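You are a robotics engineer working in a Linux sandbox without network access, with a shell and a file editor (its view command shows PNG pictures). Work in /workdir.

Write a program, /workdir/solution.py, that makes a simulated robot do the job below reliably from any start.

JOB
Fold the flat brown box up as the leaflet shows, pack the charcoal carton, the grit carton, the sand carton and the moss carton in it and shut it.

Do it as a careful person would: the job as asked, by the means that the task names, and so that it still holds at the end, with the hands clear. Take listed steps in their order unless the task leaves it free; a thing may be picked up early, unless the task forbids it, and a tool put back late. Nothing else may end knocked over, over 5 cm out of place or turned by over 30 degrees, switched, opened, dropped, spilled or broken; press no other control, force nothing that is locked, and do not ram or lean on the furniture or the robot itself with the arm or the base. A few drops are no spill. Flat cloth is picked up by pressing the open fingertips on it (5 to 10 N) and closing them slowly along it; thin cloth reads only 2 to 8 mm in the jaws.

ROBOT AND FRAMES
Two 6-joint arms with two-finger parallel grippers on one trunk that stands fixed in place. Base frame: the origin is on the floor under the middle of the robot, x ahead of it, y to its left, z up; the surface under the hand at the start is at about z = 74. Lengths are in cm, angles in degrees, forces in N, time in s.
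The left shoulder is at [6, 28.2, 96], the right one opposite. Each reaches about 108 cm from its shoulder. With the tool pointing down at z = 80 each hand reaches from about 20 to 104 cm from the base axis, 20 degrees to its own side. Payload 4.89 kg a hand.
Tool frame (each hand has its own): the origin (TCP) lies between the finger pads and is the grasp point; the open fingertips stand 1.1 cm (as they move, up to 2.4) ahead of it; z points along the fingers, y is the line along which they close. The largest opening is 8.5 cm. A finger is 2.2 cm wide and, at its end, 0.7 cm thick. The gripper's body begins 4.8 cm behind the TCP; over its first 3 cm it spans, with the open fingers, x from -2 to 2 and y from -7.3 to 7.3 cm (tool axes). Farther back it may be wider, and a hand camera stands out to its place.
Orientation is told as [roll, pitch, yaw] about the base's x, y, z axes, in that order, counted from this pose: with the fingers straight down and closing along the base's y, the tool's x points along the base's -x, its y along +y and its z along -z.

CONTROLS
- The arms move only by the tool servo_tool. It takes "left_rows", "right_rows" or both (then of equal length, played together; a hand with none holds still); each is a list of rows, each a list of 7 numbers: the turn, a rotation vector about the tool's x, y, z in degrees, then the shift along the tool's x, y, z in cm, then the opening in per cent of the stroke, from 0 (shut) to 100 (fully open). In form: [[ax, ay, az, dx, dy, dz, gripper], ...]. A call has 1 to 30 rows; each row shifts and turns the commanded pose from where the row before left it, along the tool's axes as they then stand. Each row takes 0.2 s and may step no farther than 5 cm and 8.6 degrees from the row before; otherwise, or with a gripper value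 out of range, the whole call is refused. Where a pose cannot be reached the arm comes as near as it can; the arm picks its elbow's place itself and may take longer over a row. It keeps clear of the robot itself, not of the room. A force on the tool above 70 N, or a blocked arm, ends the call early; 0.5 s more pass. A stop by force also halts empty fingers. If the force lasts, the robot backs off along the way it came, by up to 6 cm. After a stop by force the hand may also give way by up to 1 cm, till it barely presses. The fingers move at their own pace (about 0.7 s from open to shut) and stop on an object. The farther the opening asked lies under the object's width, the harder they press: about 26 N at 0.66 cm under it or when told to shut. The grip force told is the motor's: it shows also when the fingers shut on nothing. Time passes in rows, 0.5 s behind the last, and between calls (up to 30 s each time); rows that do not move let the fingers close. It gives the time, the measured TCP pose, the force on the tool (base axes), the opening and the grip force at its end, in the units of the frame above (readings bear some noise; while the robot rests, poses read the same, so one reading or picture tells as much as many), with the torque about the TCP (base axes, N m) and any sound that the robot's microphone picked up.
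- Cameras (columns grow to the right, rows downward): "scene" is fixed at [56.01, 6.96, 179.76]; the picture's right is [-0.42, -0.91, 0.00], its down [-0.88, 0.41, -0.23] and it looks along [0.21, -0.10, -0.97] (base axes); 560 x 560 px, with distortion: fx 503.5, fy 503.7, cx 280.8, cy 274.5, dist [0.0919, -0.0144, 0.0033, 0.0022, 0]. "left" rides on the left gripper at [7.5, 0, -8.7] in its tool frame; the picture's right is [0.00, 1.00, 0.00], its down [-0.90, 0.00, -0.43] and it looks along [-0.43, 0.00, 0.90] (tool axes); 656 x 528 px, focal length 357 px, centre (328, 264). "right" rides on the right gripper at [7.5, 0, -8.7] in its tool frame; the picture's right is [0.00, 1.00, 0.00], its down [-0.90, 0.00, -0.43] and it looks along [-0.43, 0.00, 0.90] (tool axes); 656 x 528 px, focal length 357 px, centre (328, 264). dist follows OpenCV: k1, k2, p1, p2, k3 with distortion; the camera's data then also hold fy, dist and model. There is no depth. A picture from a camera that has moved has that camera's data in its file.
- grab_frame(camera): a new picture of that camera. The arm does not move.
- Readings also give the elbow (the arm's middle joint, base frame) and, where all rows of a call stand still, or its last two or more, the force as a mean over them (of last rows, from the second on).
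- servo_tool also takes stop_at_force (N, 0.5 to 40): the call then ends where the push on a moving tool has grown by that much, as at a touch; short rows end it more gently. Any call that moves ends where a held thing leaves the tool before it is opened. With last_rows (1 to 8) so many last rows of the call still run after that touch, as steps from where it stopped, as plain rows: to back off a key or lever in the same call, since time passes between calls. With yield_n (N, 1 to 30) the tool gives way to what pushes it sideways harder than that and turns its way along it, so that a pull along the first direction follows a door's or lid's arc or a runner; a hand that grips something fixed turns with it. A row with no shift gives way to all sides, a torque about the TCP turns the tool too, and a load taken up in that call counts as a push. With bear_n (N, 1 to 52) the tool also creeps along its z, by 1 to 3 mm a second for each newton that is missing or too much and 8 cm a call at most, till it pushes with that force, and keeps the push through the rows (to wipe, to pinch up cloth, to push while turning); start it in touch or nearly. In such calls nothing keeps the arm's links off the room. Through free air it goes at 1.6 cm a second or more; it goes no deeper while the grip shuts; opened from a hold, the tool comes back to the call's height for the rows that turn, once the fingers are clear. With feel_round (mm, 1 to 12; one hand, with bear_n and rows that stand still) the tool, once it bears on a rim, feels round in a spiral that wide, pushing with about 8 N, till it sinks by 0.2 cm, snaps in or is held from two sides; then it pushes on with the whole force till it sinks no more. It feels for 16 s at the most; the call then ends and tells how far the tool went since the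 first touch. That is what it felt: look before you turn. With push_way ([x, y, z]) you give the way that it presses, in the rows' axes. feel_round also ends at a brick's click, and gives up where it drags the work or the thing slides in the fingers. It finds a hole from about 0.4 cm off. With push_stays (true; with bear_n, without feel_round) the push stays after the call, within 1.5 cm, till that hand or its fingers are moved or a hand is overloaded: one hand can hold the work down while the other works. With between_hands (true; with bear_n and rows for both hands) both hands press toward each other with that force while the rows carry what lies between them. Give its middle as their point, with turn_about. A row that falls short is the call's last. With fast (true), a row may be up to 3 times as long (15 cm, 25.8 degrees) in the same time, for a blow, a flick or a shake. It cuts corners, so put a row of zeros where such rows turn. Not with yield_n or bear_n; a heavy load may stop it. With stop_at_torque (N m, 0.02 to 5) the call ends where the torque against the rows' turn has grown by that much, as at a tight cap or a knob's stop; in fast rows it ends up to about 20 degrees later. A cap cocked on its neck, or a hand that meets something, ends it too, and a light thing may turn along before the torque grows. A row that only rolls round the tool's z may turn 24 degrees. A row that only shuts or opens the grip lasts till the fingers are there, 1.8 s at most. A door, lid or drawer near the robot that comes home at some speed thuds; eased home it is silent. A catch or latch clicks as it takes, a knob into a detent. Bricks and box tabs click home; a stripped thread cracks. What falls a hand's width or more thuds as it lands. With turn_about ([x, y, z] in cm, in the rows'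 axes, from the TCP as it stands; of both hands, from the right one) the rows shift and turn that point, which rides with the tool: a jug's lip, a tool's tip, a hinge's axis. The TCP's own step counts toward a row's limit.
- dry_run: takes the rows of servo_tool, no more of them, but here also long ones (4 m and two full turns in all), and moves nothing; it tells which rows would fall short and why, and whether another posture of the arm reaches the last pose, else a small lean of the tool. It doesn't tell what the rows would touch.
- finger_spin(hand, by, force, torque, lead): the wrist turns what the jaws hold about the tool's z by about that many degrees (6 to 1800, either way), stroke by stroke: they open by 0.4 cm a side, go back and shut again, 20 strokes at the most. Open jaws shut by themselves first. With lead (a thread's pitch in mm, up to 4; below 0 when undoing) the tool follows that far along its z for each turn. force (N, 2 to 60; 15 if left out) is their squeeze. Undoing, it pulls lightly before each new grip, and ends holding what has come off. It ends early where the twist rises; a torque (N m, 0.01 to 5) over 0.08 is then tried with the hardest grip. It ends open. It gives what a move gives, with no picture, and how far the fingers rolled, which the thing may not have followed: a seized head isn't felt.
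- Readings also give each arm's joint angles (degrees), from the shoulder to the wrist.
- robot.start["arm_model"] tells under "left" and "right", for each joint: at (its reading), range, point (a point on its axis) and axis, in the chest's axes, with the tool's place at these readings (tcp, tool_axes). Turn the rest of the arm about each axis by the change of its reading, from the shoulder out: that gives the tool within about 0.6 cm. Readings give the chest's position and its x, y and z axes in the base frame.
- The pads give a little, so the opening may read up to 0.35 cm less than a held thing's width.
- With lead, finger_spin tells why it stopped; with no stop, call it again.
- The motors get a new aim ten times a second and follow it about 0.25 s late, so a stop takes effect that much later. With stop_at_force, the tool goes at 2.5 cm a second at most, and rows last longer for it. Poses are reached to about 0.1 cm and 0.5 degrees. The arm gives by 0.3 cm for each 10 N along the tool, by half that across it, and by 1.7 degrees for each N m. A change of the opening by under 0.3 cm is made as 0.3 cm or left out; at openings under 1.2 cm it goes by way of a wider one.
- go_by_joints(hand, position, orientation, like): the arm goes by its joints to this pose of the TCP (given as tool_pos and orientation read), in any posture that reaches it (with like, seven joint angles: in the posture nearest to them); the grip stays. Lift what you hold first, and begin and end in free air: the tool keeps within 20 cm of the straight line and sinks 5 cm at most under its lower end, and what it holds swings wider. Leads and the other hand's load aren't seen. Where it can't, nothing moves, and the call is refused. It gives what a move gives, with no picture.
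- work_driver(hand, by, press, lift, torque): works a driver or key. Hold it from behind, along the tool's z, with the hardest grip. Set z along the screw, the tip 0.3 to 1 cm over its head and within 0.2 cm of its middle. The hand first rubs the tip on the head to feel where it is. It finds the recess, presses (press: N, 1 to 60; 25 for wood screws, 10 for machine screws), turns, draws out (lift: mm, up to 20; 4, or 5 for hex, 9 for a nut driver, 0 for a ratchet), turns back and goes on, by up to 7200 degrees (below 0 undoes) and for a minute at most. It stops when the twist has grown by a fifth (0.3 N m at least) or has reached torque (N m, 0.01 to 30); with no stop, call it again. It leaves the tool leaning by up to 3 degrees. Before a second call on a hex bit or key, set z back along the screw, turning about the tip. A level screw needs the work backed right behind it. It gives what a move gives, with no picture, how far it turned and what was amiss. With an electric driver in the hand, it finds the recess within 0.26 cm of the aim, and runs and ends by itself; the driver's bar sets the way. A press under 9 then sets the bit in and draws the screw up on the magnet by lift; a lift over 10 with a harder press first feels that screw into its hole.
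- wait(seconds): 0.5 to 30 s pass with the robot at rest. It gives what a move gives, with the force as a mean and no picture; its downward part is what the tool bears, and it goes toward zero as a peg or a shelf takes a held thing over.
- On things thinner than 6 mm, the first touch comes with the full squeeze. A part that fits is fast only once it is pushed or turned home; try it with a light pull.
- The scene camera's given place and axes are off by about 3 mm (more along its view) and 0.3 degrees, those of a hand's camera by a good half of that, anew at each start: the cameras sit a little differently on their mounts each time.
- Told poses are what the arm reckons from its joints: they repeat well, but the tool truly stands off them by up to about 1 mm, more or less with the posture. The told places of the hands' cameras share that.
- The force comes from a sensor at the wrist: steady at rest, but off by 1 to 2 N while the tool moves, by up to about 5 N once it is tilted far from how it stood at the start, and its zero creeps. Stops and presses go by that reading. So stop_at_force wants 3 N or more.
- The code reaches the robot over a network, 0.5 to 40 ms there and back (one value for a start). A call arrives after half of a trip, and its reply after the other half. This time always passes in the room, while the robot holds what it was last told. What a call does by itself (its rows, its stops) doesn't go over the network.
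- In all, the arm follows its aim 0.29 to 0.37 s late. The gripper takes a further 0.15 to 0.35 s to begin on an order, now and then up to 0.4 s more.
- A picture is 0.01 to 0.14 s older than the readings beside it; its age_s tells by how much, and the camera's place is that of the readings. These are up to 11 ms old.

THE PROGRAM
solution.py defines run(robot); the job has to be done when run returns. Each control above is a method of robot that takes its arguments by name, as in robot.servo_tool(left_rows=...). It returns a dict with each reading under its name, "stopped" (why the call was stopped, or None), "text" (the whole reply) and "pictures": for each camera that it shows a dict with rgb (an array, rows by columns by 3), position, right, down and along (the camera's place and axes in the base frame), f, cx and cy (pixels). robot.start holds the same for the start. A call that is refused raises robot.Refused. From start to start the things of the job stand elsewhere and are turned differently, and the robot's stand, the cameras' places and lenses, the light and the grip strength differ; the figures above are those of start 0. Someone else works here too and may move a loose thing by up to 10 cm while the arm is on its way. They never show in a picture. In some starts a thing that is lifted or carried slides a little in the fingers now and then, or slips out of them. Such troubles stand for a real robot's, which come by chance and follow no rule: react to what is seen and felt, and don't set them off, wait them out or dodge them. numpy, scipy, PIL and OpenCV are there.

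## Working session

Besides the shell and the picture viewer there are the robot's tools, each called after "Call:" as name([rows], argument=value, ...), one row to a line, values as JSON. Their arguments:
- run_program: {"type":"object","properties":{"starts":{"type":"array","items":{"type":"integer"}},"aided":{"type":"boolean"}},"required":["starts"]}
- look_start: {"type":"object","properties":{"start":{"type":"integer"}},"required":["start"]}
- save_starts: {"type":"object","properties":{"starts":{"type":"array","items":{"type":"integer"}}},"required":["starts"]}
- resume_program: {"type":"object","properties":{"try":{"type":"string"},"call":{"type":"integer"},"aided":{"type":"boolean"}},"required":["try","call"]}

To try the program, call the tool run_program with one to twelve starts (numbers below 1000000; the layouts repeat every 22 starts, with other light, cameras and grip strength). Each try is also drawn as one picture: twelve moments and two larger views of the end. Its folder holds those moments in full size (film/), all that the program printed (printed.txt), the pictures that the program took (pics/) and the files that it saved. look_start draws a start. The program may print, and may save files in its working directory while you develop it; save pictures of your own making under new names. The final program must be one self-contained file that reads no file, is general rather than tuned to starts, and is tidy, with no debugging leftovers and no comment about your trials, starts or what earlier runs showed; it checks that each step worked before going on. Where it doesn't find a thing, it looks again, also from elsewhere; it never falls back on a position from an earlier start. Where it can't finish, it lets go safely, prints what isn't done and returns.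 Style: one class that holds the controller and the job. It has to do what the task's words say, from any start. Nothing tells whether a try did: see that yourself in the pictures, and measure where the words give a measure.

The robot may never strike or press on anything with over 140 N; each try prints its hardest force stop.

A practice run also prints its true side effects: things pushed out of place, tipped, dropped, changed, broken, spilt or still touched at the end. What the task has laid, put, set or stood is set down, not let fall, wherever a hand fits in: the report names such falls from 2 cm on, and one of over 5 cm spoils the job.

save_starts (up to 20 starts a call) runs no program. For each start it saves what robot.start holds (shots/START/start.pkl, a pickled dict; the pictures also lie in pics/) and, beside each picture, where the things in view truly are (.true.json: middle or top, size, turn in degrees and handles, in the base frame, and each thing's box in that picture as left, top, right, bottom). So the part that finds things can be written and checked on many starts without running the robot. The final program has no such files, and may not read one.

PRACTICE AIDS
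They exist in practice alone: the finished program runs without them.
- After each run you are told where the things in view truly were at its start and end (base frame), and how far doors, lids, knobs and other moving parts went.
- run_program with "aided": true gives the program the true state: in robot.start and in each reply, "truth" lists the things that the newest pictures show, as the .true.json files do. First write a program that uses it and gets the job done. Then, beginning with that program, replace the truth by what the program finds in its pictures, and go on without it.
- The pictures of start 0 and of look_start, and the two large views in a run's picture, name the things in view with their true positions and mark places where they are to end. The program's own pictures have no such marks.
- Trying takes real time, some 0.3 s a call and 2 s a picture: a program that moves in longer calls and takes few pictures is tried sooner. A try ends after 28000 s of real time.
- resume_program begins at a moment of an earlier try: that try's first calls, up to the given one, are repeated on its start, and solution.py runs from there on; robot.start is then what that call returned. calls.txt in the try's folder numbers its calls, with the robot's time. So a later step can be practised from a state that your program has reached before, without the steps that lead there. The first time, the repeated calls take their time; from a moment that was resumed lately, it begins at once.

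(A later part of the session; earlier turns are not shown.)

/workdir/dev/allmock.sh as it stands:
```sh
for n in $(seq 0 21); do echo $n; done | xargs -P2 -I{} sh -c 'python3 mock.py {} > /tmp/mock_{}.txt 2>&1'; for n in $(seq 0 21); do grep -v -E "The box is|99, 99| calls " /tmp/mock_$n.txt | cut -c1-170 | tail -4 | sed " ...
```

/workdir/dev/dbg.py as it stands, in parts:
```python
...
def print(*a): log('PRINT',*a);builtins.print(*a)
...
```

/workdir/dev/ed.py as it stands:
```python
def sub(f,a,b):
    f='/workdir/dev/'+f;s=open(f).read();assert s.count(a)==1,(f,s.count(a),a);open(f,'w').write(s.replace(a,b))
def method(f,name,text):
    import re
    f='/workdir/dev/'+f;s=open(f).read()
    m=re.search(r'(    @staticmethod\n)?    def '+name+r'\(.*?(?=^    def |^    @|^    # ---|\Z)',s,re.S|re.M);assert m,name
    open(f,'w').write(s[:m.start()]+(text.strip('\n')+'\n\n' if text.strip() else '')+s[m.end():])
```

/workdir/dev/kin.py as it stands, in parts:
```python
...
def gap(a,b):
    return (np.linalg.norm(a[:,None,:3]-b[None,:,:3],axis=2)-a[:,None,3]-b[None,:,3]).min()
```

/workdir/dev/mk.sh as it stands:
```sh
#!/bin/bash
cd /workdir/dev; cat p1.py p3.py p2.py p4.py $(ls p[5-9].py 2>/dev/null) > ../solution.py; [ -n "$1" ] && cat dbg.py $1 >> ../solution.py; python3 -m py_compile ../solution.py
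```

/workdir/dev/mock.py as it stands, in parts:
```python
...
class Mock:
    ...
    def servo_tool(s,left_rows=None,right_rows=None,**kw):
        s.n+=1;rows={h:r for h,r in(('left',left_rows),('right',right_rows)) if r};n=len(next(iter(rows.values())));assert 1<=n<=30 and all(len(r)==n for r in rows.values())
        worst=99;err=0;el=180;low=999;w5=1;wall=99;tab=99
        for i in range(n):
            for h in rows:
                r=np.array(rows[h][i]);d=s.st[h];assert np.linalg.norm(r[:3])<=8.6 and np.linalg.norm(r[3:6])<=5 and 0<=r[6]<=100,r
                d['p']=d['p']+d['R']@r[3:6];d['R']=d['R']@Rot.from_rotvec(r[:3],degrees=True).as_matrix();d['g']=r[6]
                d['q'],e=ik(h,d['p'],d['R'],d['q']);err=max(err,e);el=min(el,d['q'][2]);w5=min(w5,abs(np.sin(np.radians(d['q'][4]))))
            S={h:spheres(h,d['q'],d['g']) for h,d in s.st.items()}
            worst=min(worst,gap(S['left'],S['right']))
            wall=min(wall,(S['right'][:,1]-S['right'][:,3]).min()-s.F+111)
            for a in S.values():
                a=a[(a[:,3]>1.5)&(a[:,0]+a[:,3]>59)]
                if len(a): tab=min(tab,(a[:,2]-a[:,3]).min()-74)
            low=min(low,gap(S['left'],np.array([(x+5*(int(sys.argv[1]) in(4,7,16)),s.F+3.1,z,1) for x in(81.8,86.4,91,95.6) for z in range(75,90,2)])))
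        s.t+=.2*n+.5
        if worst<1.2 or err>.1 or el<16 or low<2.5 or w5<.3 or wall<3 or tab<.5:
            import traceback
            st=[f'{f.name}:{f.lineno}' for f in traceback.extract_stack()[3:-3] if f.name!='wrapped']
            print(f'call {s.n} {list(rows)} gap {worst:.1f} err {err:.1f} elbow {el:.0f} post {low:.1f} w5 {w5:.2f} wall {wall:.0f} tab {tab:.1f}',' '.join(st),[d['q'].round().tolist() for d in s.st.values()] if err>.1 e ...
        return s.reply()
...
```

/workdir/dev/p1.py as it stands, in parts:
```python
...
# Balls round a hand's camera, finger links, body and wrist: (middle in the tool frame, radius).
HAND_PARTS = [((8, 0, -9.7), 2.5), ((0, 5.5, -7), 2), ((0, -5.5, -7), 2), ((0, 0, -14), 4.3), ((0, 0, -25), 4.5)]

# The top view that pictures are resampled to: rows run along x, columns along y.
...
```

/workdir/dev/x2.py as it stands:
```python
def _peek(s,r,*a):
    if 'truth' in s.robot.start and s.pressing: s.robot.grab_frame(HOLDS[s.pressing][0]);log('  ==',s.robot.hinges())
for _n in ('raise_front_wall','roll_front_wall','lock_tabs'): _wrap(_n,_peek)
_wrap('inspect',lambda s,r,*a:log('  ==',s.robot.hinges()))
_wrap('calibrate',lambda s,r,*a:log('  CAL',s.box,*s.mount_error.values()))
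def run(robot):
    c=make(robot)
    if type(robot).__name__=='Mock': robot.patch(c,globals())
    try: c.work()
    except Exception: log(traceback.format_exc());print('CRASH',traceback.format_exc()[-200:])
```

```bash
cd /workdir/dev && grep -n "def spheres" -A22 kin.py; cat > /tmp/p.py <<'E'
s=open('/workdir/dev/mock.py').read()
if 'PART' not in s:
    s=s.replace("        s.t+=.2*n+.5\n","""        if low<1:
            PO=np.array([(x+5*(int(sys.argv[1]) in(4,7,16)),s.F+3.1,z,1) for x in(81.8,86.4,91,95.6) for z in range(75,90,2)]);g=[gap(a[None],PO) for a in S['left']];i=int(np.argmin(g));d=s.st['left']
            print('   PART',i,len(g),round(g[i],1),S['left'][i].round(1),'tool',(d['R'].T@(S['left'][i][:3]-d['p'])).round(1),'posts y',s.F+3.1)
        s.t+=.2*n+.5
""")
open('/workdir/dev/mock.py','w').write(s)
E
python3 /tmp/p.py; for n in 2 3 12; do python3 mock2.py $n 1 | grep PART | head -2; done
```

```text
25:def spheres(h,q,g=0):
26-    p,R,P,A=fk(h,q);S=[]
27-    def cap(a,b,r):
28-        for t in np.linspace(0,1,max(2,int(np.linalg.norm(b-a)/2))): S.append([*(a+(b-a)*t),r])
29-    n=P[4]-P[3];n/=np.linalg.norm(n);m=P[5]-P[4];m-=R[:,2]*(m@R[:,2]);w=P[4]+m;m/=np.linalg.norm(m)
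30-    cap(P[2],P[3],4.2);cap(P[3]-n*3,P[4],4.2);cap(P[4]-m*3,w,4.2);cap(w-R[:,2]*3,p-R[:,2]*11,4.1)
31-    T=lambda *a:p+R@np.array(a)
32-    cap(T(3,0,-12),T(8,0,-9.7),1);S.append([*T(8,0,-9.7),2]);cap(T(-4,0,-9),T(-4,0,-11),2)
33-    o=g/100*4.25
34-    for s in(1,-1):
35-        cap(T(0,s*(o+.5),1.4-g*.013),T(0,s*(o+.6),-2),1.1);cap(T(0,s*(o+1.8),-2.8),T(0,s*(5+o*.25),-6.5-o*.4),1.6);cap(T(0,s*2,-6),T(0,s*2,-9),2.2)
36-    return np.array(S)
37-def gap(a,b):
38-    return (np.linalg.norm(a[:,None,:3]-b[None,:,:3],axis=2)-a[:,None,3]-b[None,:,3]).min()
   PART 43 57 0.6 [94.4 23.2 87.7  2. ] tool [-4.  0. -9.] posts y 26.5
   PART 43 57 2.4 [89.8 21.2 87.2  2. ] tool [-4.  0. -9.] posts y 26.5
   PART 43 57 0.5 [87.  33.  88.5  2. ] tool [-4.  0. -9.] posts y 36.5
   PART 43 57 0.6 [87. 33. 86.  2.] tool [-4.  0. -9.] posts y 36.5
   PART 43 57 0.1 [83.3 23.8 88.5  2. ] tool [-4.  0. -9.] posts y 26.5
   PART 43 57 0.2 [83.3 23.8 86.   2. ] tool [-4.  0. -9.] posts y 26.5
```

```bash
cd /workdir/dev && python3 - <<'E'
from ed import *
sub('p1.py','''HAND_PARTS = [((8, 0, -9.7), 2.5), ((0, 5.5, -7), 2), ((0, -5.5, -7), 2), ((0, 0, -14), 4.3), ((0, 0, -25), 4.5)]''','''HAND_PARTS = [((8, 0, -9.7), 2.5), ((0, 5.5, -7), 2), ((0, -5.5, -7), 2),
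              ((-4, 0, -10), 2), ((0, 0, -14), 4.3), ((0, 0, -25), 4.5)]''')
E
./mk.sh x2.py; for n in $(seq 0 21); do echo $n; done | timeout 550 xargs -P2 -I{} sh -c '(python3 mock2.py {} 1;python3 mock2.py {} 2) > /tmp/mock_{}.txt 2>&1'; for n in $(seq 0 21); do grep -E "PART|FAIL|drag[lr]|err [1-9]|err 0.[2-9]|gap -|gap 0|Error|tab -|tab 0" /tmp/mock_$n.txt | cut -c1-170 | tail -5 | sed "s/^/$n: /"; done
```

```text
0: 0 calls 55 dragl[104.  16.]
1: 1 calls 64 dragl[104.   9.]
2: 2 calls 65 dragl[98. 18.] dragl[95. 17.]
2: 2 calls 58 dragl[105.   3.] dragl[101.   3.] dragl[103.  14.]
4: 4 calls 64 dragl[105.  11.]
4: 4 calls 74 dragl[106.   8.] dragl[102.  10.]
7: 7 calls 64 dragl[101.  11.]
11: 11 calls 70 dragr[106.  -8.]
12: 12 calls 79 dragr[105.  -0.]
13: 13 calls 55 dragl[107.  16.]
15: 15 calls 61 dragl[100.  18.] dragl[97. 17.]
16: FAIL the grit carton is out of reach {'charcoal': array([ 78., -13., -90.]), 'grit': array([ 108.,    4., -124.]), 'sand': array([81., 21.,  9.]), 'moss': array([72., 16.
16: 16 calls 55 dragl[105.  13.]
18: 18 calls 57 dragl[106.  23.]
18: 18 calls 67 dragl[104.   3.] dragl[108.  13.] dragl[105.  14.]
21: 21 calls 61 dragl[107.   8.] dragl[103.  10.]
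21: FAIL the sand carton is out of reach {'charcoal': array([ 73., -16., -90.]), 'grit': array([ 66., -16.,  90.]), 'sand': array([108.,  10., 119.]), 'moss': array([ 95.,  1
```

```bash
cd /workdir/dev && timeout 570 sh allmock.sh | grep -E "PART|Setback|Not done|CRASH|err [1-9]|err 0.[2-9]|post [01-]" | head -30; cat /tmp/mock_*.txt | grep " calls " | sort -n
```

```text
0 calls 175 t 409 ch:l0 gr:l-14L>(89,14) gr:l0 sa:l0 mo:l0
1 calls 175 t 407 ch:l0 gr:l0 sa:l0 mo:r-38L>(86,-6) mo:l-8
2 calls 184 t 430 gr:l0>(67,7) ch:l0 gr:l0 sa:l-34>(85,4) sa:l0 mo:l-14
3 calls 175 t 413 mo:l0>(69,7) ch:l0 gr:l0 sa:l0 mo:l0
4 calls 177 t 413 ch:l0 gr:r-18 sa:l0 mo:l-22L>(88,11) mo:l0
5 calls 175 t 413 gr:l0>(66,7) ch:l0 gr:l0 sa:l0 mo:l0
6 calls 166 t 398 ch:l0 gr:l0 sa:l0 mo:l-10
7 calls 184 t 427 ch:l0>(74,10) ch:l0 gr:l0 sa:l-8L>(88,11) sa:l0 mo:l0
8 calls 166 t 397 ch:l0 gr:l0 sa:l-16 mo:l0
9 calls 175 t 412 sa:l0>(67,7) ch:l0 gr:l0 sa:l0 mo:l0
10 calls 175 t 409 ch:l0 gr:l0 sa:l0 mo:l-14L>(91,19) mo:l0
11 calls 176 t 409 gr:l0>(65,7) ch:l0 gr:l0 sa:l-2 mo:r-16
12 calls 177 t 418 ch:l0 gr:l0 sa:l0L>(76,14) sa:l0 mo:r-18
13 calls 167 t 399 ch:l0 gr:l0 sa:l-16 mo:l0
14 calls 175 t 412 ch:l0>(75,19) ch:l0 gr:l0 sa:l0 mo:l-14
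15 calls 175 t 413 ch:l0>(76,5) ch:l0 gr:l0 sa:l0 mo:l0
16 calls 172 t 409 ch:l0 gr:l11>(76,19) gr:l0 sa:l0 mo:l0
17 calls 166 t 395 ch:l0 gr:l0 sa:l0 mo:l-14
18 calls 175 t 410 ch:l14 gr:l0 sa:l-12 mo:l-22>(91,19) mo:l0
19 calls 175 t 415 ch:l0>(85,20) ch:l0 gr:l0 sa:l0 mo:l0
20 calls 193 t 437 sa:l0>(73,7) ch:l0>(66,12) ch:l0 gr:l0 sa:l0 mo:l-4L>(88,10) mo:l0
21 calls 175 t 412 ch:l0 gr:l0 sa:l40L>(90,15) sa:l0 mo:l0
```

```bash
cd /workdir/dev && ./mk.sh && cp ../solution.py final_v2.py && awk 'length>120{print FILENAME":"FNR": "length}' ../solution.py; tail -5 ../solution.py; wc -l ../solution.py
```

```text
        print("The box is folded, packed and shut.")


def run(robot):
    BoxPacker(robot).work()
1150 ../solution.py
```

Call:
run_program(starts=[1100,1102,1103,1104,1106,1111,1115,1116,1117,1118,1119,1123])

```text
start 1100: the program ran to its end; ended at 485 s after 224 calls; force stops 0; side effects: none; picture: runs/083_start1100/film.png
truly, at the start (base frame, cm): flat brown box middle [81.8, -15.7, 74.2], turned -174.0 degrees; charcoal carton middle [79.8, 17.4, 75.0], turned 56.0 degrees; flat brown box inside top [81.8, -15.8, 74.3], turned -174.0 degrees; grit carton middle [97.6, 10.4, 75.0], turned -100.0 degrees; sand carton middle [80.7, 7.9, 75.0], turned 39.0 degrees; moss carton middle [68.8, 11.4, 75.0], turned 173.0 degrees; finial middle [68.2, 33.4, 75.4], turned -90.0 degrees; finial middle [68.2, 38.0, 75.4], turned -90.0 degrees; finial middle [72.8, 33.4, 75.4], turned -90.0 degrees; corner post middle [81.8, 36.5, 81.9], turned -90.0 degrees; finial middle [72.8, 38.0, 75.4], turned -90.0 degrees; flat brown box right side middle [70.5, -16.8, 74.2], turned to -0.0 degrees (shut 90.0, open 0.0); flat brown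 box right back ear middle [71.7, -28.0, 74.2], turned to -0.0 degrees (shut 90.0, open 0.0); corner post middle [86.4, 36.5, 81.9], turned -90.0 degrees; flat brown box right front ear middle [69.4, -5.6, 74.2], turned to 0.0 degrees (shut 90.0, open 0.0); flat brown box right lid wing middle [73.8, -39.1, 74.1], turned to -0.0 degrees (shut 90.0, open 0.0)
truly, at the end (base frame, cm): flat brown box middle [69.9, -9.0, 74.1], turned 180.0 degrees; flat brown box lid middle [69.9, -9.7, 79.7], turned to 90.7 degrees (shut 90.0, open 0.0); flat brown box wall top middle [69.9, -0.6, 79.5], turned to 88.9 degrees (shut 90.0, open 0.0); flat brown box right lid wing middle [61.7, -9.3, 77.7], turned to 89.9 degrees (shut 90.0, open 0.0); flat brown box lid flap middle [69.9, -1.4, 77.8], turned to 88.8 degrees (shut 90.0, open 0.0); flat brown box right side middle [61.3, -8.9, 76.8], turned to 90.2 degrees (shut 90.0, open 0.0); flat brown box back wall middle [69.9, -17.7, 76.8], turned to 87.5 degrees (shut 90.0, open 0.0); flat brown box right back ear middle [64.2, -17.3, 76.8], turned to 89.5 degrees (shut 90.0, open 0.0); flat brown box left lid wing middle [78.1, -9.3, 77.7], turned to 91.5 degrees (shut 90.0, open 0.0); flat brown box inner wall middle [69.9, -1.0, 76.9], turned to 90.3 degrees (shut 90.0, open 0.0); flat brown box front wall middle [69.9, -0.3, 76.8], turned to 89.5 degrees (shut 90.0, open 0.0); flat brown box right front ear middle [64.2, -0.6, 76.8], turned to 89.6 degrees (shut 90.0, open 0.0); flat brown box left side middle [78.6, -9.0, 76.8], turned to 90.2 degrees (shut 90.0, open 0.0)
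truly, parts that move: flat brown box right side turns from 90 (shut) to 0 (open) degrees: -0 at the start, -0.5 to 161.4 on the way, 90.2 at the end; flat brown box right back ear turns from 90 (shut) to 0 (open) degrees: -0 at the start, -78.9 to 165.9 on the way, 89.5 at the end; flat brown box right front ear turns from 90 (shut) to 0 (open) degrees: 0 at the start, -44.1 to 164.3 on the way, 89.6 at the end; flat brown box right lid wing turns from 90 (shut) to 0 (open) degrees: -0 at the start, -0 to 167.3 on the way, 89.9 at the end; flat brown box inner wall turns from 90 (shut) to 0 (open) degrees: 0 at the start, 0 to 108.5 on the way, 90.3 at the end; flat brown box lid turns from 90 (shut) to 0 (open) degrees: 0.1 at the start, -1.8 to 91.3 on the way, 90.7 at the end; flat brown box wall top turns from 90 (shut) to 0 (open) degrees: -0 at the start, -0 to 98.2 on the way, 88.9 at the end; flat brown box back wall turns from 90 (shut) to 0 (open) degrees: -0.1 at the start, -0.4 to 90.9 on the way, 87.5 at the end
The box is folded, packed and shut.

start 1102: the program ran to its end; ended at 546 s after 255 calls; force stops 0; side effects: none; picture: runs/083_start1102/film.png
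truly, at the start (base frame, cm): flat brown box middle [75.2, -25.1, 74.1], turned 150.0 degrees; charcoal carton middle [87.4, 7.6, 75.0], turned 84.0 degrees; flat brown box inside top [75.2, -25.3, 74.3], turned 150.0 degrees; grit carton middle [66.8, 1.7, 75.0], turned 25.0 degrees; sand carton middle [98.0, -3.0, 75.0], turned -178.0 degrees; moss carton middle [97.1, 10.0, 75.0], turned -1.0 degrees; flat brown box right back ear middle [59.8, -29.3, 74.1], turned to 0.0 degrees (shut 90.0, open 0.0); finial middle [68.2, 23.4, 75.4], turned -90.0 degrees; flat brown box right lid wing middle [55.2, -39.5, 74.1], turned to 0.0 degrees (shut 90.0, open 0.0); flat brown box right side middle [65.4, -19.5, 74.1], turned to -0.0 degrees (shut 90.0, open 0.0); finial middle [68.2, 28.0, 75.4], turned -90.0 degrees; finial middle [72.8, 23.4, 75.4], turned -90.0 degrees; flat brown box back wall middle [69.6, -34.9, 74.1], turned to -0.0 degrees (shut 90.0, open 0.0); flat brown box lid middle [64.2, -44.3, 74.1], turned to -0.0 degrees (shut 90.0, open 0.0); finial middle [72.8, 28.0, 75.4], turned -90.0 degrees; corner post middle [81.8, 26.5, 81.9], turned -90.0 degrees
truly, at the end (base frame, cm): flat brown box lid middle [69.5, -14.4, 79.6], turned to 91.4 degrees (shut 90.0, open 0.0); flat brown box wall top middle [69.0, -5.4, 79.5], turned to 86.7 degrees (shut 90.0, open 0.0); flat brown box right lid wing middle [61.3, -14.5, 77.5], turned to 89.1 degrees (shut 90.0, open 0.0); flat brown box right side middle [60.9, -14.2, 76.8], turned to 90.2 degrees (shut 90.0, open 0.0); flat brown box lid flap middle [69.1, -6.2, 77.6], turned to 88.2 degrees (shut 90.0, open 0.0); flat brown box back wall middle [70.0, -22.5, 76.8], turned to 87.5 degrees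 (shut 90.0, open 0.0); flat brown box right back ear middle [64.3, -22.4, 76.8], turned to 89.5 degrees (shut 90.0, open 0.0); flat brown box left lid wing middle [77.7, -13.6, 77.5], turned to 90.0 degrees (shut 90.0, open 0.0); flat brown box inner wall middle [69.0, -5.7, 76.9], turned to 92.5 degrees (shut 90.0, open 0.0); flat brown box front wall middle [69.0, -5.0, 76.8], turned to 89.5 degrees (shut 90.0, open 0.0); flat brown box right front ear middle [63.3, -5.7, 76.8], turned to 89.6 degrees (shut 90.0, open 0.0); flat brown box left side middle [78.1, -13.2, 76.8], turned to 90.2 degrees (shut 90.0, open 0.0); finial middle [68.2, 23.4, 75.4], turned -90.0 degrees; finial middle [72.8, 23.4, 75.4], turned -90.0 degrees
truly, parts that move: flat brown box right back ear turns from 90 (shut) to 0 (open) degrees: 0 at the start, -78.7 to 166.4 on the way, 89.5 at the end; flat brown box right lid wing turns from 90 (shut) to 0 (open) degrees: 0 at the start, 0 to 166.2 on the way, 89.1 at the end; flat brown box right side turns from 90 (shut) to 0 (open) degrees: -0 at the start, -0.3 to 161.1 on the way, 90.2 at the end; flat brown box back wall turns from 90 (shut) to 0 (open) degrees: -0 at the start, -0.3 to 90.8 on the way, 87.5 at the end; flat brown box lid turns from 90 (shut) to 0 (open) degrees: -0 at the start, -1.9 to 91.7 on the way, 91.4 at the end; flat brown box left back ear turns from 90 (shut) to 0 (open) degrees: 0 at the start, -78.9 to 167.4 on the way, 89.5 at the end; flat brown box left side turns from 90 (shut) to 0 (open) degrees: -0 at the start, -0 to 161.2 on the way, 90.2 at the end; flat brown box left lid wing turns from 90 (shut) to 0 (open) degrees: 0 at the start, 0 to 167.4 on the way, 90 at the end
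The box is folded, packed and shut.

start 1103: the program ran to its end; ended at 514 s after 233 calls; force stops 0; side effects: none; picture: runs/083_start1103/film.png
truly, at the start (base frame, cm): flat brown box middle [81.4, -26.2, 74.2], turned 167.0 degrees; charcoal carton middle [81.9, 3.0, 75.0], turned 33.0 degrees; flat brown box inside top [81.4, -26.4, 74.3], turned 167.0 degrees; grit carton middle [77.8, 25.5, 75.0], turned -109.0 degrees; sand carton middle [86.7, 18.2, 75.0], turned -117.0 degrees; moss carton middle [69.3, 4.1, 75.0], turned 73.0 degrees; flat brown box right side middle [70.4, -23.6, 74.2], turned to -0.0 degrees (shut 90.0, open 0.0); flat brown box right back ear middle [67.8, -34.6, 74.2], turned to -0.0 degrees (shut 90.0, open 0.0); flat brown box right front ear middle [73.0, -12.7, 74.2], turned to 0.0 degrees (shut 90.0, open 0.0); flat brown box back wall middle [78.8, -37.2, 74.2], turned to -0.1 degrees (shut 90.0, open 0.0); flat brown box right lid wing middle [66.2, -45.7, 74.1], turned to -0.0 degrees (shut 90.0, open 0.0); flat brown box front wall middle [84.0, -15.2, 74.2], turned to 0.0 degrees (shut 90.0, open 0.0); flat brown box wall top middle [84.7, -12.3, 74.2], turned to -0.0 degrees (shut 90.0, open 0.0); flat brown box lid middle [76.3, -47.7, 74.1], turned to 0.1 degrees (shut 90.0, open 0.0); finial middle [68.2, 33.4, 75.4], turned -90.0 degrees; flat brown box inner wall middle [85.4, -9.4, 74.2], turned to 0.0 degrees (shut 90.0, open 0.0)
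truly, at the end (base frame, cm): flat brown box middle [69.8, -13.8, 74.1], turned -176.0 degrees; flat brown box lid middle [69.9, -14.5, 79.6], turned to 91.5 degrees (shut 90.0, open 0.0); flat brown box wall top middle [69.3, -5.5, 79.5], turned to 87.8 degrees (shut 90.0, open 0.0); flat brown box right lid wing middle [61.7, -14.7, 77.5], turned to 89.9 degrees (shut 90.0, open 0.0); flat brown box right side middle [61.2, -14.4, 76.8], turned to 89.8 degrees (shut 90.0, open 0.0); flat brown box lid flap middle [69.3, -6.3, 77.5], turned to 88.1 degrees (shut 90.0, open 0.0); flat brown box back wall middle [70.4, -22.6, 76.8], turned to 87.5 degrees (shut 90.0, open 0.0); flat brown box right back ear middle [64.7, -22.5, 76.8], turned to 89.5 degrees (shut 90.0, open 0.0); flat brown box left lid wing middle [78.0, -13.6, 77.5], turned to 90.7 degrees (shut 90.0, open 0.0); flat brown box inner wall middle [69.3, -5.9, 76.9], turned to 91.4 degrees (shut 90.0, open 0.0); flat brown box front wall middle [69.3, -5.2, 76.8], turned to 89.5 degrees (shut 90.0, open 0.0); flat brown box right front ear middle [63.6, -5.9, 76.8], turned to 89.6 degrees (shut 90.0, open 0.0); flat brown box left side middle [78.5, -13.2, 76.8], turned to 89.8 degrees (shut 90.0, open 0.0); leaflet middle [108.3, -13.0, 87.3], turned -81.0 degrees
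truly, parts that move: flat brown box right side turns from 90 (shut) to 0 (open) degrees: -0 at the start, -0.2 to 161.4 on the way, 89.8 at the end; flat brown box right back ear turns from 90 (shut) to 0 (open) degrees: -0 at the start, -78.9 to 165.7 on the way, 89.5 at the end; flat brown box right front ear turns from 90 (shut) to 0 (open) degrees: 0 at the start, -78.9 to 166.5 on the way, 89.6 at the end; flat brown box back wall turns from 90 (shut) to 0 (open) degrees: -0.1 at the start, -0.2 to 91.2 on the way, 87.5 at the end; flat brown box right lid wing turns from 90 (shut) to 0 (open) degrees: -0 at the start, -0 to 167.3 on the way, 89.9 at the end; flat brown box front wall turns from 90 (shut) to 0 (open) degrees: 0 at the start, 0 to 90.5 on the way, 89.5 at the end; flat brown box wall top turns from 90 (shut) to 0 (open) degrees: -0 at the start, -0 to 97.8 on the way, 87.8 at the end; flat brown box lid turns from 90 (shut) to 0 (open) degrees: 0.1 at the start, -2.2 to 92 on the way, 91.5 at the end
The box is folded, packed and shut.

start 1104: the program ran to its end; ended at 497 s after 243 calls; force stops 0; side effects: none; picture: runs/083_start1104/film.png
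truly, at the start (base frame, cm): flat brown box middle [82.4, -21.9, 74.2], turned -160.0 degrees; charcoal carton middle [79.7, 8.8, 75.0], turned -121.0 degrees; flat brown box inside top [82.5, -22.0, 74.3], turned -160.0 degrees; grit carton middle [90.8, 4.3, 75.0], turned -106.0 degrees; sand carton middle [90.4, 20.4, 75.0], turned -145.0 degrees; moss carton middle [99.8, 6.5, 75.0], turned 72.0 degrees; finial middle [73.2, 28.4, 75.4], turned -90.0 degrees; finial middle [73.2, 33.0, 75.4], turned -90.0 degrees; flat brown box right front ear middle [68.0, -15.1, 74.2], turned to 0.0 degrees (shut 90.0, open 0.0); finial middle [77.8, 28.4, 75.4], turned -90.0 degrees; corner post middle [86.8, 31.5, 81.9], turned -90.0 degrees; finial middle [77.8, 33.0, 75.4], turned -90.0 degrees; flat brown box right side middle [71.8, -25.7, 74.2], turned to -0.0 degrees (shut 90.0, open 0.0); corner post middle [91.4, 31.5, 81.9], turned -90.0 degrees; flat brown box wall top middle [77.6, -8.4, 74.2], turned to -0.0 degrees (shut 90.0, open 0.0); flat brown box front wall middle [78.6, -11.2, 74.2], turned to 0.0 degrees (shut 90.0, open 0.0)
truly, at the end (base frame, cm): flat brown box middle [74.5, -9.1, 74.1], turned 180.0 degrees; flat brown box lid middle [74.5, -9.8, 79.6], turned to 91.4 degrees (shut 90.0, open 0.0); flat brown box wall top middle [74.6, -0.7, 79.5], turned to 87.0 degrees (shut 90.0, open 0.0); flat brown box right lid wing middle [66.3, -9.4, 77.5], turned to 89.3 degrees (shut 90.0, open 0.0); flat brown box right side middle [65.9, -9.0, 76.8], turned to 89.7 degrees (shut 90.0, open 0.0); flat brown box lid flap middle [74.6, -1.5, 77.5], turned to 88.2 degrees (shut 90.0, open 0.0); flat brown box back wall middle [74.5, -17.8, 76.8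], turned to 87.5 degrees (shut 90.0, open 0.0); flat brown box right back ear middle [68.8, -17.4, 76.8], turned to 89.5 degrees (shut 90.0, open 0.0); flat brown box left lid wing middle [82.7, -9.4, 77.5], turned to 90.7 degrees (shut 90.0, open 0.0); flat brown box inner wall middle [74.6, -1.1, 76.9], turned to 92.2 degrees (shut 90.0, open 0.0); flat brown box front wall middle [74.6, -0.4, 76.8], turned to 89.5 degrees (shut 90.0, open 0.0); flat brown box right front ear middle [68.8, -0.7, 76.8], turned to 89.6 degrees (shut 90.0, open 0.0); flat brown box left side middle [83.2, -9.1, 76.8], turned to 89.8 degrees (shut 90.0, open 0.0); finial middle [73.2, 28.4, 75.4], turned -90.0 degrees; finial middle [77.8, 28.4, 75.4], turned -90.0 degrees
truly, parts that move: flat brown box right front ear turns from 90 (shut) to 0 (open) degrees: 0 at the start, -78.3 to 166.1 on the way, 89.6 at the end; flat brown box right side turns from 90 (shut) to 0 (open) degrees: -0 at the start, -0.2 to 160.9 on the way, 89.7 at the end; flat brown box wall top turns from 90 (shut) to 0 (open) degrees: -0 at the start, -0 to 97.6 on the way, 87 at the end; flat brown box front wall turns from 90 (shut) to 0 (open) degrees: 0 at the start, -0.1 to 90.5 on the way, 89.5 at the end; flat brown box right back ear turns from 90 (shut) to 0 (open) degrees: -0 at the start, -78.3 to 165.7 on the way, 89.5 at the end; flat brown box right lid wing turns from 90 (shut) to 0 (open) degrees: -0 at the start, -0.1 to 166.8 on the way, 89.3 at the end; flat brown box back wall turns from 90 (shut) to 0 (open) degrees: -0.1 at the start, -0.5 to 90.6 on the way, 87.5 at the end; flat brown box inner wall turns from 90 (shut) to 0 (open) degrees: 0 at the start, 0 to 109.3 on the way, 92.2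 at the end
The box is folded, packed and shut.

start 1106: the program ran to its end; ended at 467 s after 217 calls; force stops 0; side effects: none; picture: runs/083_start1106/film.png
truly, at the start (base frame, cm): flat brown box middle [77.9, -4.4, 74.1], turned -151.0 degrees; charcoal carton middle [78.3, 20.2, 75.0], turned -8.0 degrees; flat brown box inside top [78.0, -4.5, 74.3], turned -151.0 degrees; grit carton middle [87.6, 17.5, 75.0], turned 172.0 degrees; sand carton middle [81.6, 28.9, 75.0], turned -57.0 degrees; moss carton middle [98.3, 20.8, 75.0], turned -51.0 degrees; finial middle [68.2, 38.4, 75.4], turned -90.0 degrees; finial middle [68.2, 43.0, 75.4], turned -90.0 degrees; flat brown box right side middle [68.1, -9.9, 74.1], turned to -0.0 degrees (shut 90.0, open 0.0); flat brown box right front ear middle [62.6, 0.0, 74.1], turned to -0.0 degrees (shut 90.0, open 0.0); flat brown box right back ear middle [73.5, -19.7, 74.1], turned to 0.0 degrees (shut 90.0, open 0.0); finial middle [72.8, 38.4, 75.4], turned -90.0 degrees; finial middle [72.8, 43.0, 75.4], turned -90.0 degrees; corner post middle [81.8, 41.5, 81.9], turned -90.0 degrees; flat brown box front wall middle [72.4, 5.5, 74.1], turned to -0.0 degrees (shut 90.0, open 0.0); flat brown box back wall middle [83.5, -14.3, 74.1], turned to -0.0 degrees (shut 90.0, open 0.0)
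truly, at the end (base frame, cm): flat brown box middle [70.0, 2.7, 74.1], turned -180.0 degrees; moss carton middle [66.7, 5.7, 75.3], turned -89.0 degrees; flat brown box lid middle [70.0, 1.9, 79.7], turned to 90.5 degrees (shut 90.0, open 0.0); flat brown box wall top middle [70.0, 11.0, 79.5], turned to 88.3 degrees (shut 90.0, open 0.0); flat brown box right lid wing middle [61.8, 2.3, 77.7], turned to 90.1 degrees (shut 90.0, open 0.0); flat brown box lid flap middle [70.0, 10.2, 77.8], turned to 88.9 degrees (shut 90.0, open 0.0); flat brown box right side middle [61.4, 2.6, 76.8], turned to 90.1 degrees (shut 90.0, open 0.0); flat brown box back wall middle [70.1, -6.1, 76.8], turned to 87.5 degrees (shut 90.0, open 0.0); flat brown box right back ear middle [64.4, -5.7, 76.8], turned to 89.5 degrees (shut 90.0, open 0.0); flat brown box left lid wing middle [78.2, 2.4, 77.7], turned to 91.5 degrees (shut 90.0, open 0.0); flat brown box inner wall middle [70.0, 10.6, 76.9], turned to 90.9 degrees (shut 90.0, open 0.0); flat brown box front wall middle [70.0, 11.3, 76.8], turned to 89.5 degrees (shut 90.0, open 0.0); flat brown box right front ear middle [64.3, 11.0, 76.8], turned to 89.6 degrees (shut 90.0, open 0.0); flat brown box left side middle [78.7, 2.7, 76.8], turned to 89.9 degrees (shut 90.0, open 0.0); finial middle [68.2, 38.4, 75.4], turned -90.0 degrees; finial middle [72.8, 38.4, 75.4], turned -90.0 degrees
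truly, parts that move: flat brown box right side turns from 90 (shut) to 0 (open) degrees: -0 at the start, -0.4 to 161.1 on the way, 90.1 at the end; flat brown box right front ear turns from 90 (shut) to 0 (open) degrees: -0 at the start, -78.8 to 166.8 on the way, 89.6 at the end; flat brown box right back ear turns from 90 (shut) to 0 (open) degrees: 0 at the start, -78.8 to 163.7 on the way, 89.5 at the end; flat brown box front wall turns from 90 (shut) to 0 (open) degrees: -0 at the start, -0.1 to 90.5 on the way, 89.5 at the end; flat brown box back wall turns from 90 (shut) to 0 (open) degrees: -0 at the start, -0.3 to 91 on the way, 87.5 at the end; flat brown box wall top turns from 90 (shut) to 0 (open) degrees: -0 at the start, -0 to 98 on the way, 88.3 at the end; flat brown box inner wall turns from 90 (shut) to 0 (open) degrees: -0 at the start, -0.6 to 108.9 on the way, 90.9 at the end; flat brown box left front ear turns from 90 (shut) to 0 (open) degrees: -0 at the start, -78.9 to 164.9 on the way, 89.6 at the end
The box is folded, packed and shut.

start 1111: the program ran to its end; ended at 1384 s after 735 calls; force stops 0; side effects: none; picture: runs/083_start1111/film.png
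truly, at the start (base frame, cm): flat brown box middle [76.6, -22.6, 74.2], turned -178.0 degrees; charcoal carton middle [70.9, 14.6, 75.0], turned -111.0 degrees; flat brown box inside top [76.6, -22.7, 74.3], turned -178.0 degrees; grit carton middle [67.0, 1.0, 75.0], turned -38.0 degrees; sand carton middle [88.3, 2.5, 75.0], turned -140.0 degrees; moss carton middle [96.5, -10.4, 75.0], turned 151.0 degrees; finial middle [68.2, 23.4, 75.4], turned -90.0 degrees; finial middle [68.2, 28.0, 75.4], turned -90.0 degrees; flat brown box right side middle [65.3, -23.0, 74.2], turned to -0.0 degrees (shut 90.0, open 0.0); finial middle [72.8, 23.4, 75.4], turned -90.0 degrees; flat brown box right back ear middle [65.7, -34.3, 74.2], turned to -0.0 degrees (shut 90.0, open 0.0); flat brown box right front ear middle [64.8, -11.8, 74.2], turned to 0.0 degrees (shut 90.0, open 0.0); finial middle [72.8, 28.0, 75.4], turned -90.0 degrees; corner post middle [81.8, 26.5, 81.9], turned -90.0 degrees; flat brown box back wall middle [77.0, -33.9, 74.2], turned to -0.1 degrees (shut 90.0, open 0.0); flat brown box front wall middle [76.1, -11.2, 74.2], turned to 0.0 degrees (shut 90.0, open 0.0)
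truly, at the end (base frame, cm): flat brown box middle [69.7, -13.2, 74.1], turned -177.0 degrees; charcoal carton middle [71.8, 6.8, 75.0], turned -103.0 degrees; flat brown box inside top [69.8, -13.3, 74.3], turned -177.0 degrees; grit carton middle [73.1, -16.9, 75.3], turned -87.0 degrees; sand carton middle [88.3, 2.5, 75.0], turned -140.0 degrees; moss carton middle [96.5, -10.4, 75.0], turned 151.0 degrees; flat brown box lid flap middle [71.2, -42.2, 82.4], turned to 82.5 degrees (shut 90.0, open 0.0); flat brown box left lid wing middle [79.0, -34.1, 80.1], turned to 90.5 degrees (shut 90.0, open 0.0); flat brown box wall top middle [69.3, -4.8, 79.5], turned to 86.0 degrees (shut 90.0, open 0.0); flat brown box lid middle [70.8, -34.7, 78.0], turned to -1.4 degrees (shut 90.0, open 0.0); flat brown box left front ear middle [75.0, -4.6, 76.8], turned to 89.6 degrees (shut 90.0, open 0.0); flat brown box right lid wing middle [62.6, -34.9, 80.1], turned to 88.8 degrees (shut 90.0, open 0.0); flat brown box front wall middle [69.3, -4.5, 76.8], turned to 89.5 degrees (shut 90.0, open 0.0); flat brown box inner wall middle [69.3, -5.2, 76.9], turned to 93.2 degrees (shut 90.0, open 0.0); flat brown box left side middle [78.4, -12.7, 76.8], turned to 90.1 degrees (shut 90.0, open 0.0); flat brown box right side middle [61.1, -13.6, 76.8], turned to 90.1 degrees (shut 90.0, open 0.0)
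truly, parts that move: flat brown box right side turns from 90 (shut) to 0 (open) degrees: -0 at the start, -0.4 to 161.3 on the way, 90.1 at the end; flat brown box right back ear turns from 90 (shut) to 0 (open) degrees: -0 at the start, -78.9 to 164.8 on the way, 87.4 at the end; flat brown box right front ear turns from 90 (shut) to 0 (open) degrees: 0 at the start, -44 to 165.9 on the way, 89.6 at the end; flat brown box back wall turns from 90 (shut) to 0 (open) degrees: -0.1 at the start, -0.2 to 90.5 on the way, 17.3 at the end; flat brown box front wall turns from 90 (shut) to 0 (open) degrees: 0 at the start, 0 to 90.5 on the way, 89.5 at the end; flat brown box lid turns from 90 (shut) to 0 (open) degrees: 0.1 at the start, -2 to 4.2 on the way, -1.4 at the end; flat brown box right lid wing turns from 90 (shut) to 0 (open) degrees: -0 at the start, -0 to 165.4 on the way, 88.8 at the end; flat brown box left back ear turns from 90 (shut) to 0 (open) degrees: -0 at the start, -78.8 to 167.4 on the way, 88.8 at the end
Setback: the charcoal carton could not be laid in the box.
Setback: the charcoal carton could not be laid in the box.
Setback: the charcoal carton could not be laid in the box.
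Setback: the charcoal carton could not be laid in the box.
Not done: packing the cartons, shutting the lid.

start 1115: the program ran to its end; ended at 503 s after 236 calls; force stops 0; side effects: none; picture: runs/083_start1115/film.png
truly, at the start (base frame, cm): flat brown box middle [77.3, -26.6, 74.1], turned 164.0 degrees; charcoal carton middle [72.6, 2.4, 75.0], turned 73.0 degrees; flat brown box inside top [77.2, -26.8, 74.3], turned 164.0 degrees; grit carton middle [83.2, 16.6, 75.0], turned 156.0 degrees; sand carton middle [86.4, 3.0, 75.0], turned -106.0 degrees; moss carton middle [93.0, 15.2, 75.0], turned 97.0 degrees; corner post middle [81.8, 26.5, 81.9], turned -90.0 degrees; finial middle [68.2, 28.0, 75.4], turned -90.0 degrees; finial middle [68.2, 23.4, 75.4], turned -90.0 degrees; finial middle [72.8, 28.0, 75.4], turned -90.0 degrees; finial middle [72.8, 23.4, 75.4], turned -90.0 degrees; corner post middle [86.4, 26.5, 81.9], turned -90.0 degrees; flat brown box lid middle [71.1, -47.8, 74.1], turned to 0.0 degrees (shut 90.0, open 0.0); flat brown box right lid wing middle [61.2, -45.3, 74.1], turned to 0.0 degrees (shut 90.0, open 0.0); flat brown box back wall middle [74.1, -37.5, 74.1], turned to -0.0 degrees (shut 90.0, open 0.0); flat brown box right back ear middle [63.3, -34.2, 74.1], turned to 0.0 degrees (shut 90.0, open 0.0)
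truly, at the end (base frame, cm): flat brown box middle [69.9, -13.1, 74.1], turned -178.0 degrees; flat brown box lid middle [69.9, -13.9, 79.5], turned to 92.2 degrees (shut 90.0, open 0.0); flat brown box wall top middle [69.6, -4.8, 79.5], turned to 83.4 degrees (shut 90.0, open 0.0); flat brown box right lid wing middle [61.7, -13.8, 77.4], turned to 89.9 degrees (shut 90.0, open 0.0); flat brown box right side middle [61.2, -13.5, 76.8], turned to 89.5 degrees (shut 90.0, open 0.0); flat brown box lid flap middle [69.6, -5.6, 77.3], turned to 87.5 degrees (shut 90.0, open 0.0); flat brown box back wall middle [70.2, -21.9, 76.8], turned to 87.6 degrees (shut 90.0, open 0.0); flat brown box right back ear middle [64.5, -21.7, 76.8], turned to 89.5 degrees (shut 90.0, open 0.0); flat brown box inner wall middle [69.6, -5.2, 76.9], turned to 95.8 degrees (shut 90.0, open 0.0); flat brown box front wall middle [69.6, -4.5, 76.8], turned to 89.5 degrees (shut 90.0, open 0.0); flat brown box right front ear middle [63.9, -5.0, 76.8], turned to 89.6 degrees (shut 90.0, open 0.0); flat brown box left side middle [78.6, -12.8, 76.8], turned to 89.5 degrees (shut 90.0, open 0.0); finial middle [68.2, 23.4, 75.4], turned -90.0 degrees; finial middle [72.8, 23.4, 75.4], turned -90.0 degrees; leaflet middle [110.6, -15.6, 87.3], turned -76.0 degrees
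truly, parts that move: flat brown box lid turns from 90 (shut) to 0 (open) degrees: 0 at the start, -2 to 92.5 on the way, 92.2 at the end; flat brown box right lid wing turns from 90 (shut) to 0 (open) degrees: 0 at the start, 0 to 167.4 on the way, 89.9 at the end; flat brown box back wall turns from 90 (shut) to 0 (open) degrees: -0 at the start, -0.2 to 91 on the way, 87.6 at the end; flat brown box right back ear turns from 90 (shut) to 0 (open) degrees: 0 at the start, -78.9 to 165.1 on the way, 89.5 at the end; flat brown box left back ear turns from 90 (shut) to 0 (open) degrees: 0 at the start, -78.9 to 167.6 on the way, 88.9 at the end; flat brown box right side turns from 90 (shut) to 0 (open) degrees: 0 at the start, -0.2 to 161.3 on the way, 89.5 at the end; flat brown box right front ear turns from 90 (shut) to 0 (open) degrees: -0 at the start, -78.9 to 165.3 on the way, 89.6 at the end; flat brown box left lid wing turns from 90 (shut) to 0 (open) degrees: 0 at the start, 0 to 169.5 on the way, 91.1 at the end
The box is folded, packed and shut.

start 1116: the program ran to its end; ended at 557 s after 260 calls; force stops 1, the hardest at 70 N; side effects: none; picture: runs/083_start1116/film.png
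truly, at the start (base frame, cm): flat brown box middle [84.3, -21.4, 74.1], turned -164.0 degrees; charcoal carton middle [81.0, 21.8, 75.0], turned 58.0 degrees; flat brown box inside top [84.4, -21.6, 74.3], turned -164.0 degrees; grit carton middle [100.2, 4.6, 75.0], turned -124.0 degrees; sand carton middle [84.1, 13.9, 75.0], turned 9.0 degrees; moss carton middle [74.4, 10.2, 75.0], turned 6.0 degrees; flat brown box right back ear middle [76.5, -35.3, 74.1], turned to 0.0 degrees (shut 90.0, open 0.0); flat brown box right lid wing middle [80.5, -45.8, 74.1], turned to 0.0 degrees (shut 90.0, open 0.0); flat brown box right side middle [73.4, -24.4, 74.1], turned to -0.0 degrees (shut 90.0, open 0.0); flat brown box back wall middle [87.4, -32.3, 74.1], turned to -0.0 degrees (shut 90.0, open 0.0); finial middle [73.2, 28.4, 75.4], turned -90.0 degrees; flat brown box lid middle [90.3, -42.7, 74.1], turned to 0.0 degrees (shut 90.0, open 0.0); finial middle [73.2, 33.0, 75.4], turned -90.0 degrees; flat brown box right front ear middle [70.4, -13.6, 74.1], turned to -0.0 degrees (shut 90.0, open 0.0); finial middle [77.8, 28.4, 75.4], turned -90.0 degrees; finial middle [77.8, 33.0, 75.4], turned -90.0 degrees
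truly, at the end (base frame, cm): flat brown box middle [75.4, -8.4, 74.1], turned 178.0 degrees; moss carton middle [72.1, -5.0, 75.3], turned 88.0 degrees; flat brown box lid middle [75.4, -9.1, 79.6], turned to 91.4 degrees (shut 90.0, open 0.0); flat brown box wall top middle [75.6, 0.0, 79.5], turned to 85.7 degrees (shut 90.0, open 0.0); flat brown box right lid wing middle [67.2, -8.5, 77.5], turned to 89.4 degrees (shut 90.0, open 0.0); flat brown box right side middle [66.8, -8.1, 76.8], turned to 89.8 degrees (shut 90.0, open 0.0); flat brown box lid flap middle [75.6, -0.8, 77.5], turned to 88.2 degrees (shut 90.0, open 0.0); flat brown box back wall middle [75.2, -17.1, 76.8], turned to 87.5 degrees (shut 90.0, open 0.0); flat brown box right back ear middle [69.5, -16.5, 76.8], turned to 89.7 degrees (shut 90.0, open 0.0); flat brown box left lid wing middle [83.5, -8.9, 77.5], turned to 92.0 degrees (shut 90.0, open 0.0); flat brown box inner wall middle [75.6, -0.4, 76.9], turned to 93.5 degrees (shut 90.0, open 0.0); flat brown box front wall middle [75.7, 0.3, 76.8], turned to 89.5 degrees (shut 90.0, open 0.0); flat brown box right front ear middle [69.9, 0.1, 76.8], turned to 89.6 degrees (shut 90.0, open 0.0); flat brown box left side middle [84.1, -8.6, 76.8], turned to 89.8 degrees (shut 90.0, open 0.0); leaflet middle [116.3, -30.9, 87.3], turned -76.0 degrees; finial middle [73.2, 28.4, 75.4], turned -90.0 degrees
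truly, parts that move: flat brown box right back ear turns from 90 (shut) to 0 (open) degrees: 0 at the start, -78.5 to 167.3 on the way, 89.7 at the end; flat brown box right lid wing turns from 90 (shut) to 0 (open) degrees: 0 at the start, -0.1 to 166.6 on the way, 89.4 at the end; flat brown box right side turns from 90 (shut) to 0 (open) degrees: -0 at the start, -0.6 to 161 on the way, 89.8 at the end; flat brown box back wall turns from 90 (shut) to 0 (open) degrees: -0 at the start, -0.5 to 90.9 on the way, 87.5 at the end; flat brown box lid turns from 90 (shut) to 0 (open) degrees: 0 at the start, -2.4 to 91.9 on the way, 91.4 at the end; flat brown box right front ear turns from 90 (shut) to 0 (open) degrees: -0 at the start, -78.5 to 168.7 on the way, 89.6 at the end; flat brown box inner wall turns from 90 (shut) to 0 (open) degrees: -0 at the start, -0 to 109.4 on the way, 93.5 at the end; flat brown box wall top turns from 90 (shut) to 0 (open) degrees: -0 at the start, -0 to 97.3 on the way, 85.7 at the end
Setback: the right hand was held up (stopped in row 4 (left hand): the force on the tool passed its limit at 70 N (the readings are from after the stop); the commanded pose is now the measured one).
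The box is folded, packed and shut.

start 1117: the program ran to its end; ended at 473 s after 218 calls; force stops 0; side effects: none; picture: runs/083_start1117/film.png
truly, at the start (base frame, cm): flat brown box middle [80.2, -7.4, 74.2], turned 174.0 degrees; charcoal carton middle [66.6, 17.3, 75.0], turned 89.0 degrees; flat brown box inside top [80.2, -7.6, 74.3], turned 174.0 degrees; grit carton middle [83.5, 19.6, 75.0], turned -45.0 degrees; sand carton middle [81.2, 35.5, 75.0], turned -126.0 degrees; moss carton middle [99.5, 21.7, 75.0], turned -151.0 degrees; finial middle [68.2, 43.4, 75.4], turned -90.0 degrees; finial middle [72.8, 43.4, 75.4], turned -90.0 degrees; finial middle [68.2, 48.0, 75.4], turned -90.0 degrees; flat brown box right back ear middle [67.8, -17.5, 74.2], turned to -0.0 degrees (shut 90.0, open 0.0); finial middle [72.8, 48.0, 75.4], turned -90.0 degrees; flat brown box right side middle [68.9, -6.3, 74.2], turned to -0.0 degrees (shut 90.0, open 0.0); flat brown box right front ear middle [70.1, 4.9, 74.2], turned to 0.0 degrees (shut 90.0, open 0.0); corner post middle [81.8, 46.5, 81.9], turned -90.0 degrees; flat brown box right lid wing middle [67.8, -28.8, 74.1], turned to -0.0 degrees (shut 90.0, open 0.0); flat brown box inner wall middle [81.9, 9.7, 74.2], turned to 0.0 degrees (shut 90.0, open 0.0)
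truly, at the end (base frame, cm): flat brown box middle [69.4, 0.1, 74.1], turned -179.0 degrees; flat brown box lid middle [69.4, -0.6, 79.7], turned to 90.7 degrees (shut 90.0, open 0.0); flat brown box wall top middle [69.3, 8.5, 79.5], turned to 90.2 degrees (shut 90.0, open 0.0); flat brown box right lid wing middle [61.2, -0.3, 77.7], turned to 90.4 degrees (shut 90.0, open 0.0); flat brown box right side middle [60.7, 0.0, 76.8], turned to 89.8 degrees (shut 90.0, open 0.0); flat brown box lid flap middle [69.3, 7.6, 77.8], turned to 88.7 degrees (shut 90.0, open 0.0); flat brown box back wall middle [69.5, -8.7, 76.8], turned to 87.5 degrees (shut 90.0, open 0.0); flat brown box right back ear middle [63.8, -8.3, 76.8], turned to 89.5 degrees (shut 90.0, open 0.0); flat brown box left lid wing middle [77.6, -0.1, 77.7], turned to 90.9 degrees (shut 90.0, open 0.0); flat brown box inner wall middle [69.3, 8.1, 76.8], turned to 89.0 degrees (shut 90.0, open 0.0); flat brown box front wall middle [69.3, 8.8, 76.8], turned to 89.5 degrees (shut 90.0, open 0.0); flat brown box right front ear middle [63.6, 8.4, 76.8], turned to 89.6 degrees (shut 90.0, open 0.0); flat brown box left side middle [78.1, 0.2, 76.8], turned to 89.9 degrees (shut 90.0, open 0.0)
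truly, parts that move: flat brown box right back ear turns from 90 (shut) to 0 (open) degrees: -0 at the start, -78.8 to 166.7 on the way, 89.5 at the end; flat brown box right side turns from 90 (shut) to 0 (open) degrees: -0 at the start, -0.4 to 161.3 on the way, 89.8 at the end; flat brown box right front ear turns from 90 (shut) to 0 (open) degrees: 0 at the start, -44.1 to 164.6 on the way, 89.6 at the end; flat brown box right lid wing turns from 90 (shut) to 0 (open) degrees: -0 at the start, -0 to 168.5 on the way, 90.4 at the end; flat brown box inner wall turns from 90 (shut) to 0 (open) degrees: 0 at the start, -0.5 to 99.8 on the way, 89 at the end; flat brown box lid flap turns from 90 (shut) to 0 (open) degrees: -0 at the start, -0 to 153.9 on the way, 88.7 at the end; flat brown box lid turns from 90 (shut) to 0 (open) degrees: 0.1 at the start, -2.8 to 91.3 on the way, 90.7 at the end; flat brown box wall top turns from 90 (shut) to 0 (open) degrees: -0 at the start, -0 to 97.9 on the way, 90.2 at the end
The box is folded, packed and shut.

start 1118: the program ran to its end; ended at 491 s after 224 calls; force stops 0; side effects: none; picture: runs/083_start1118/film.png
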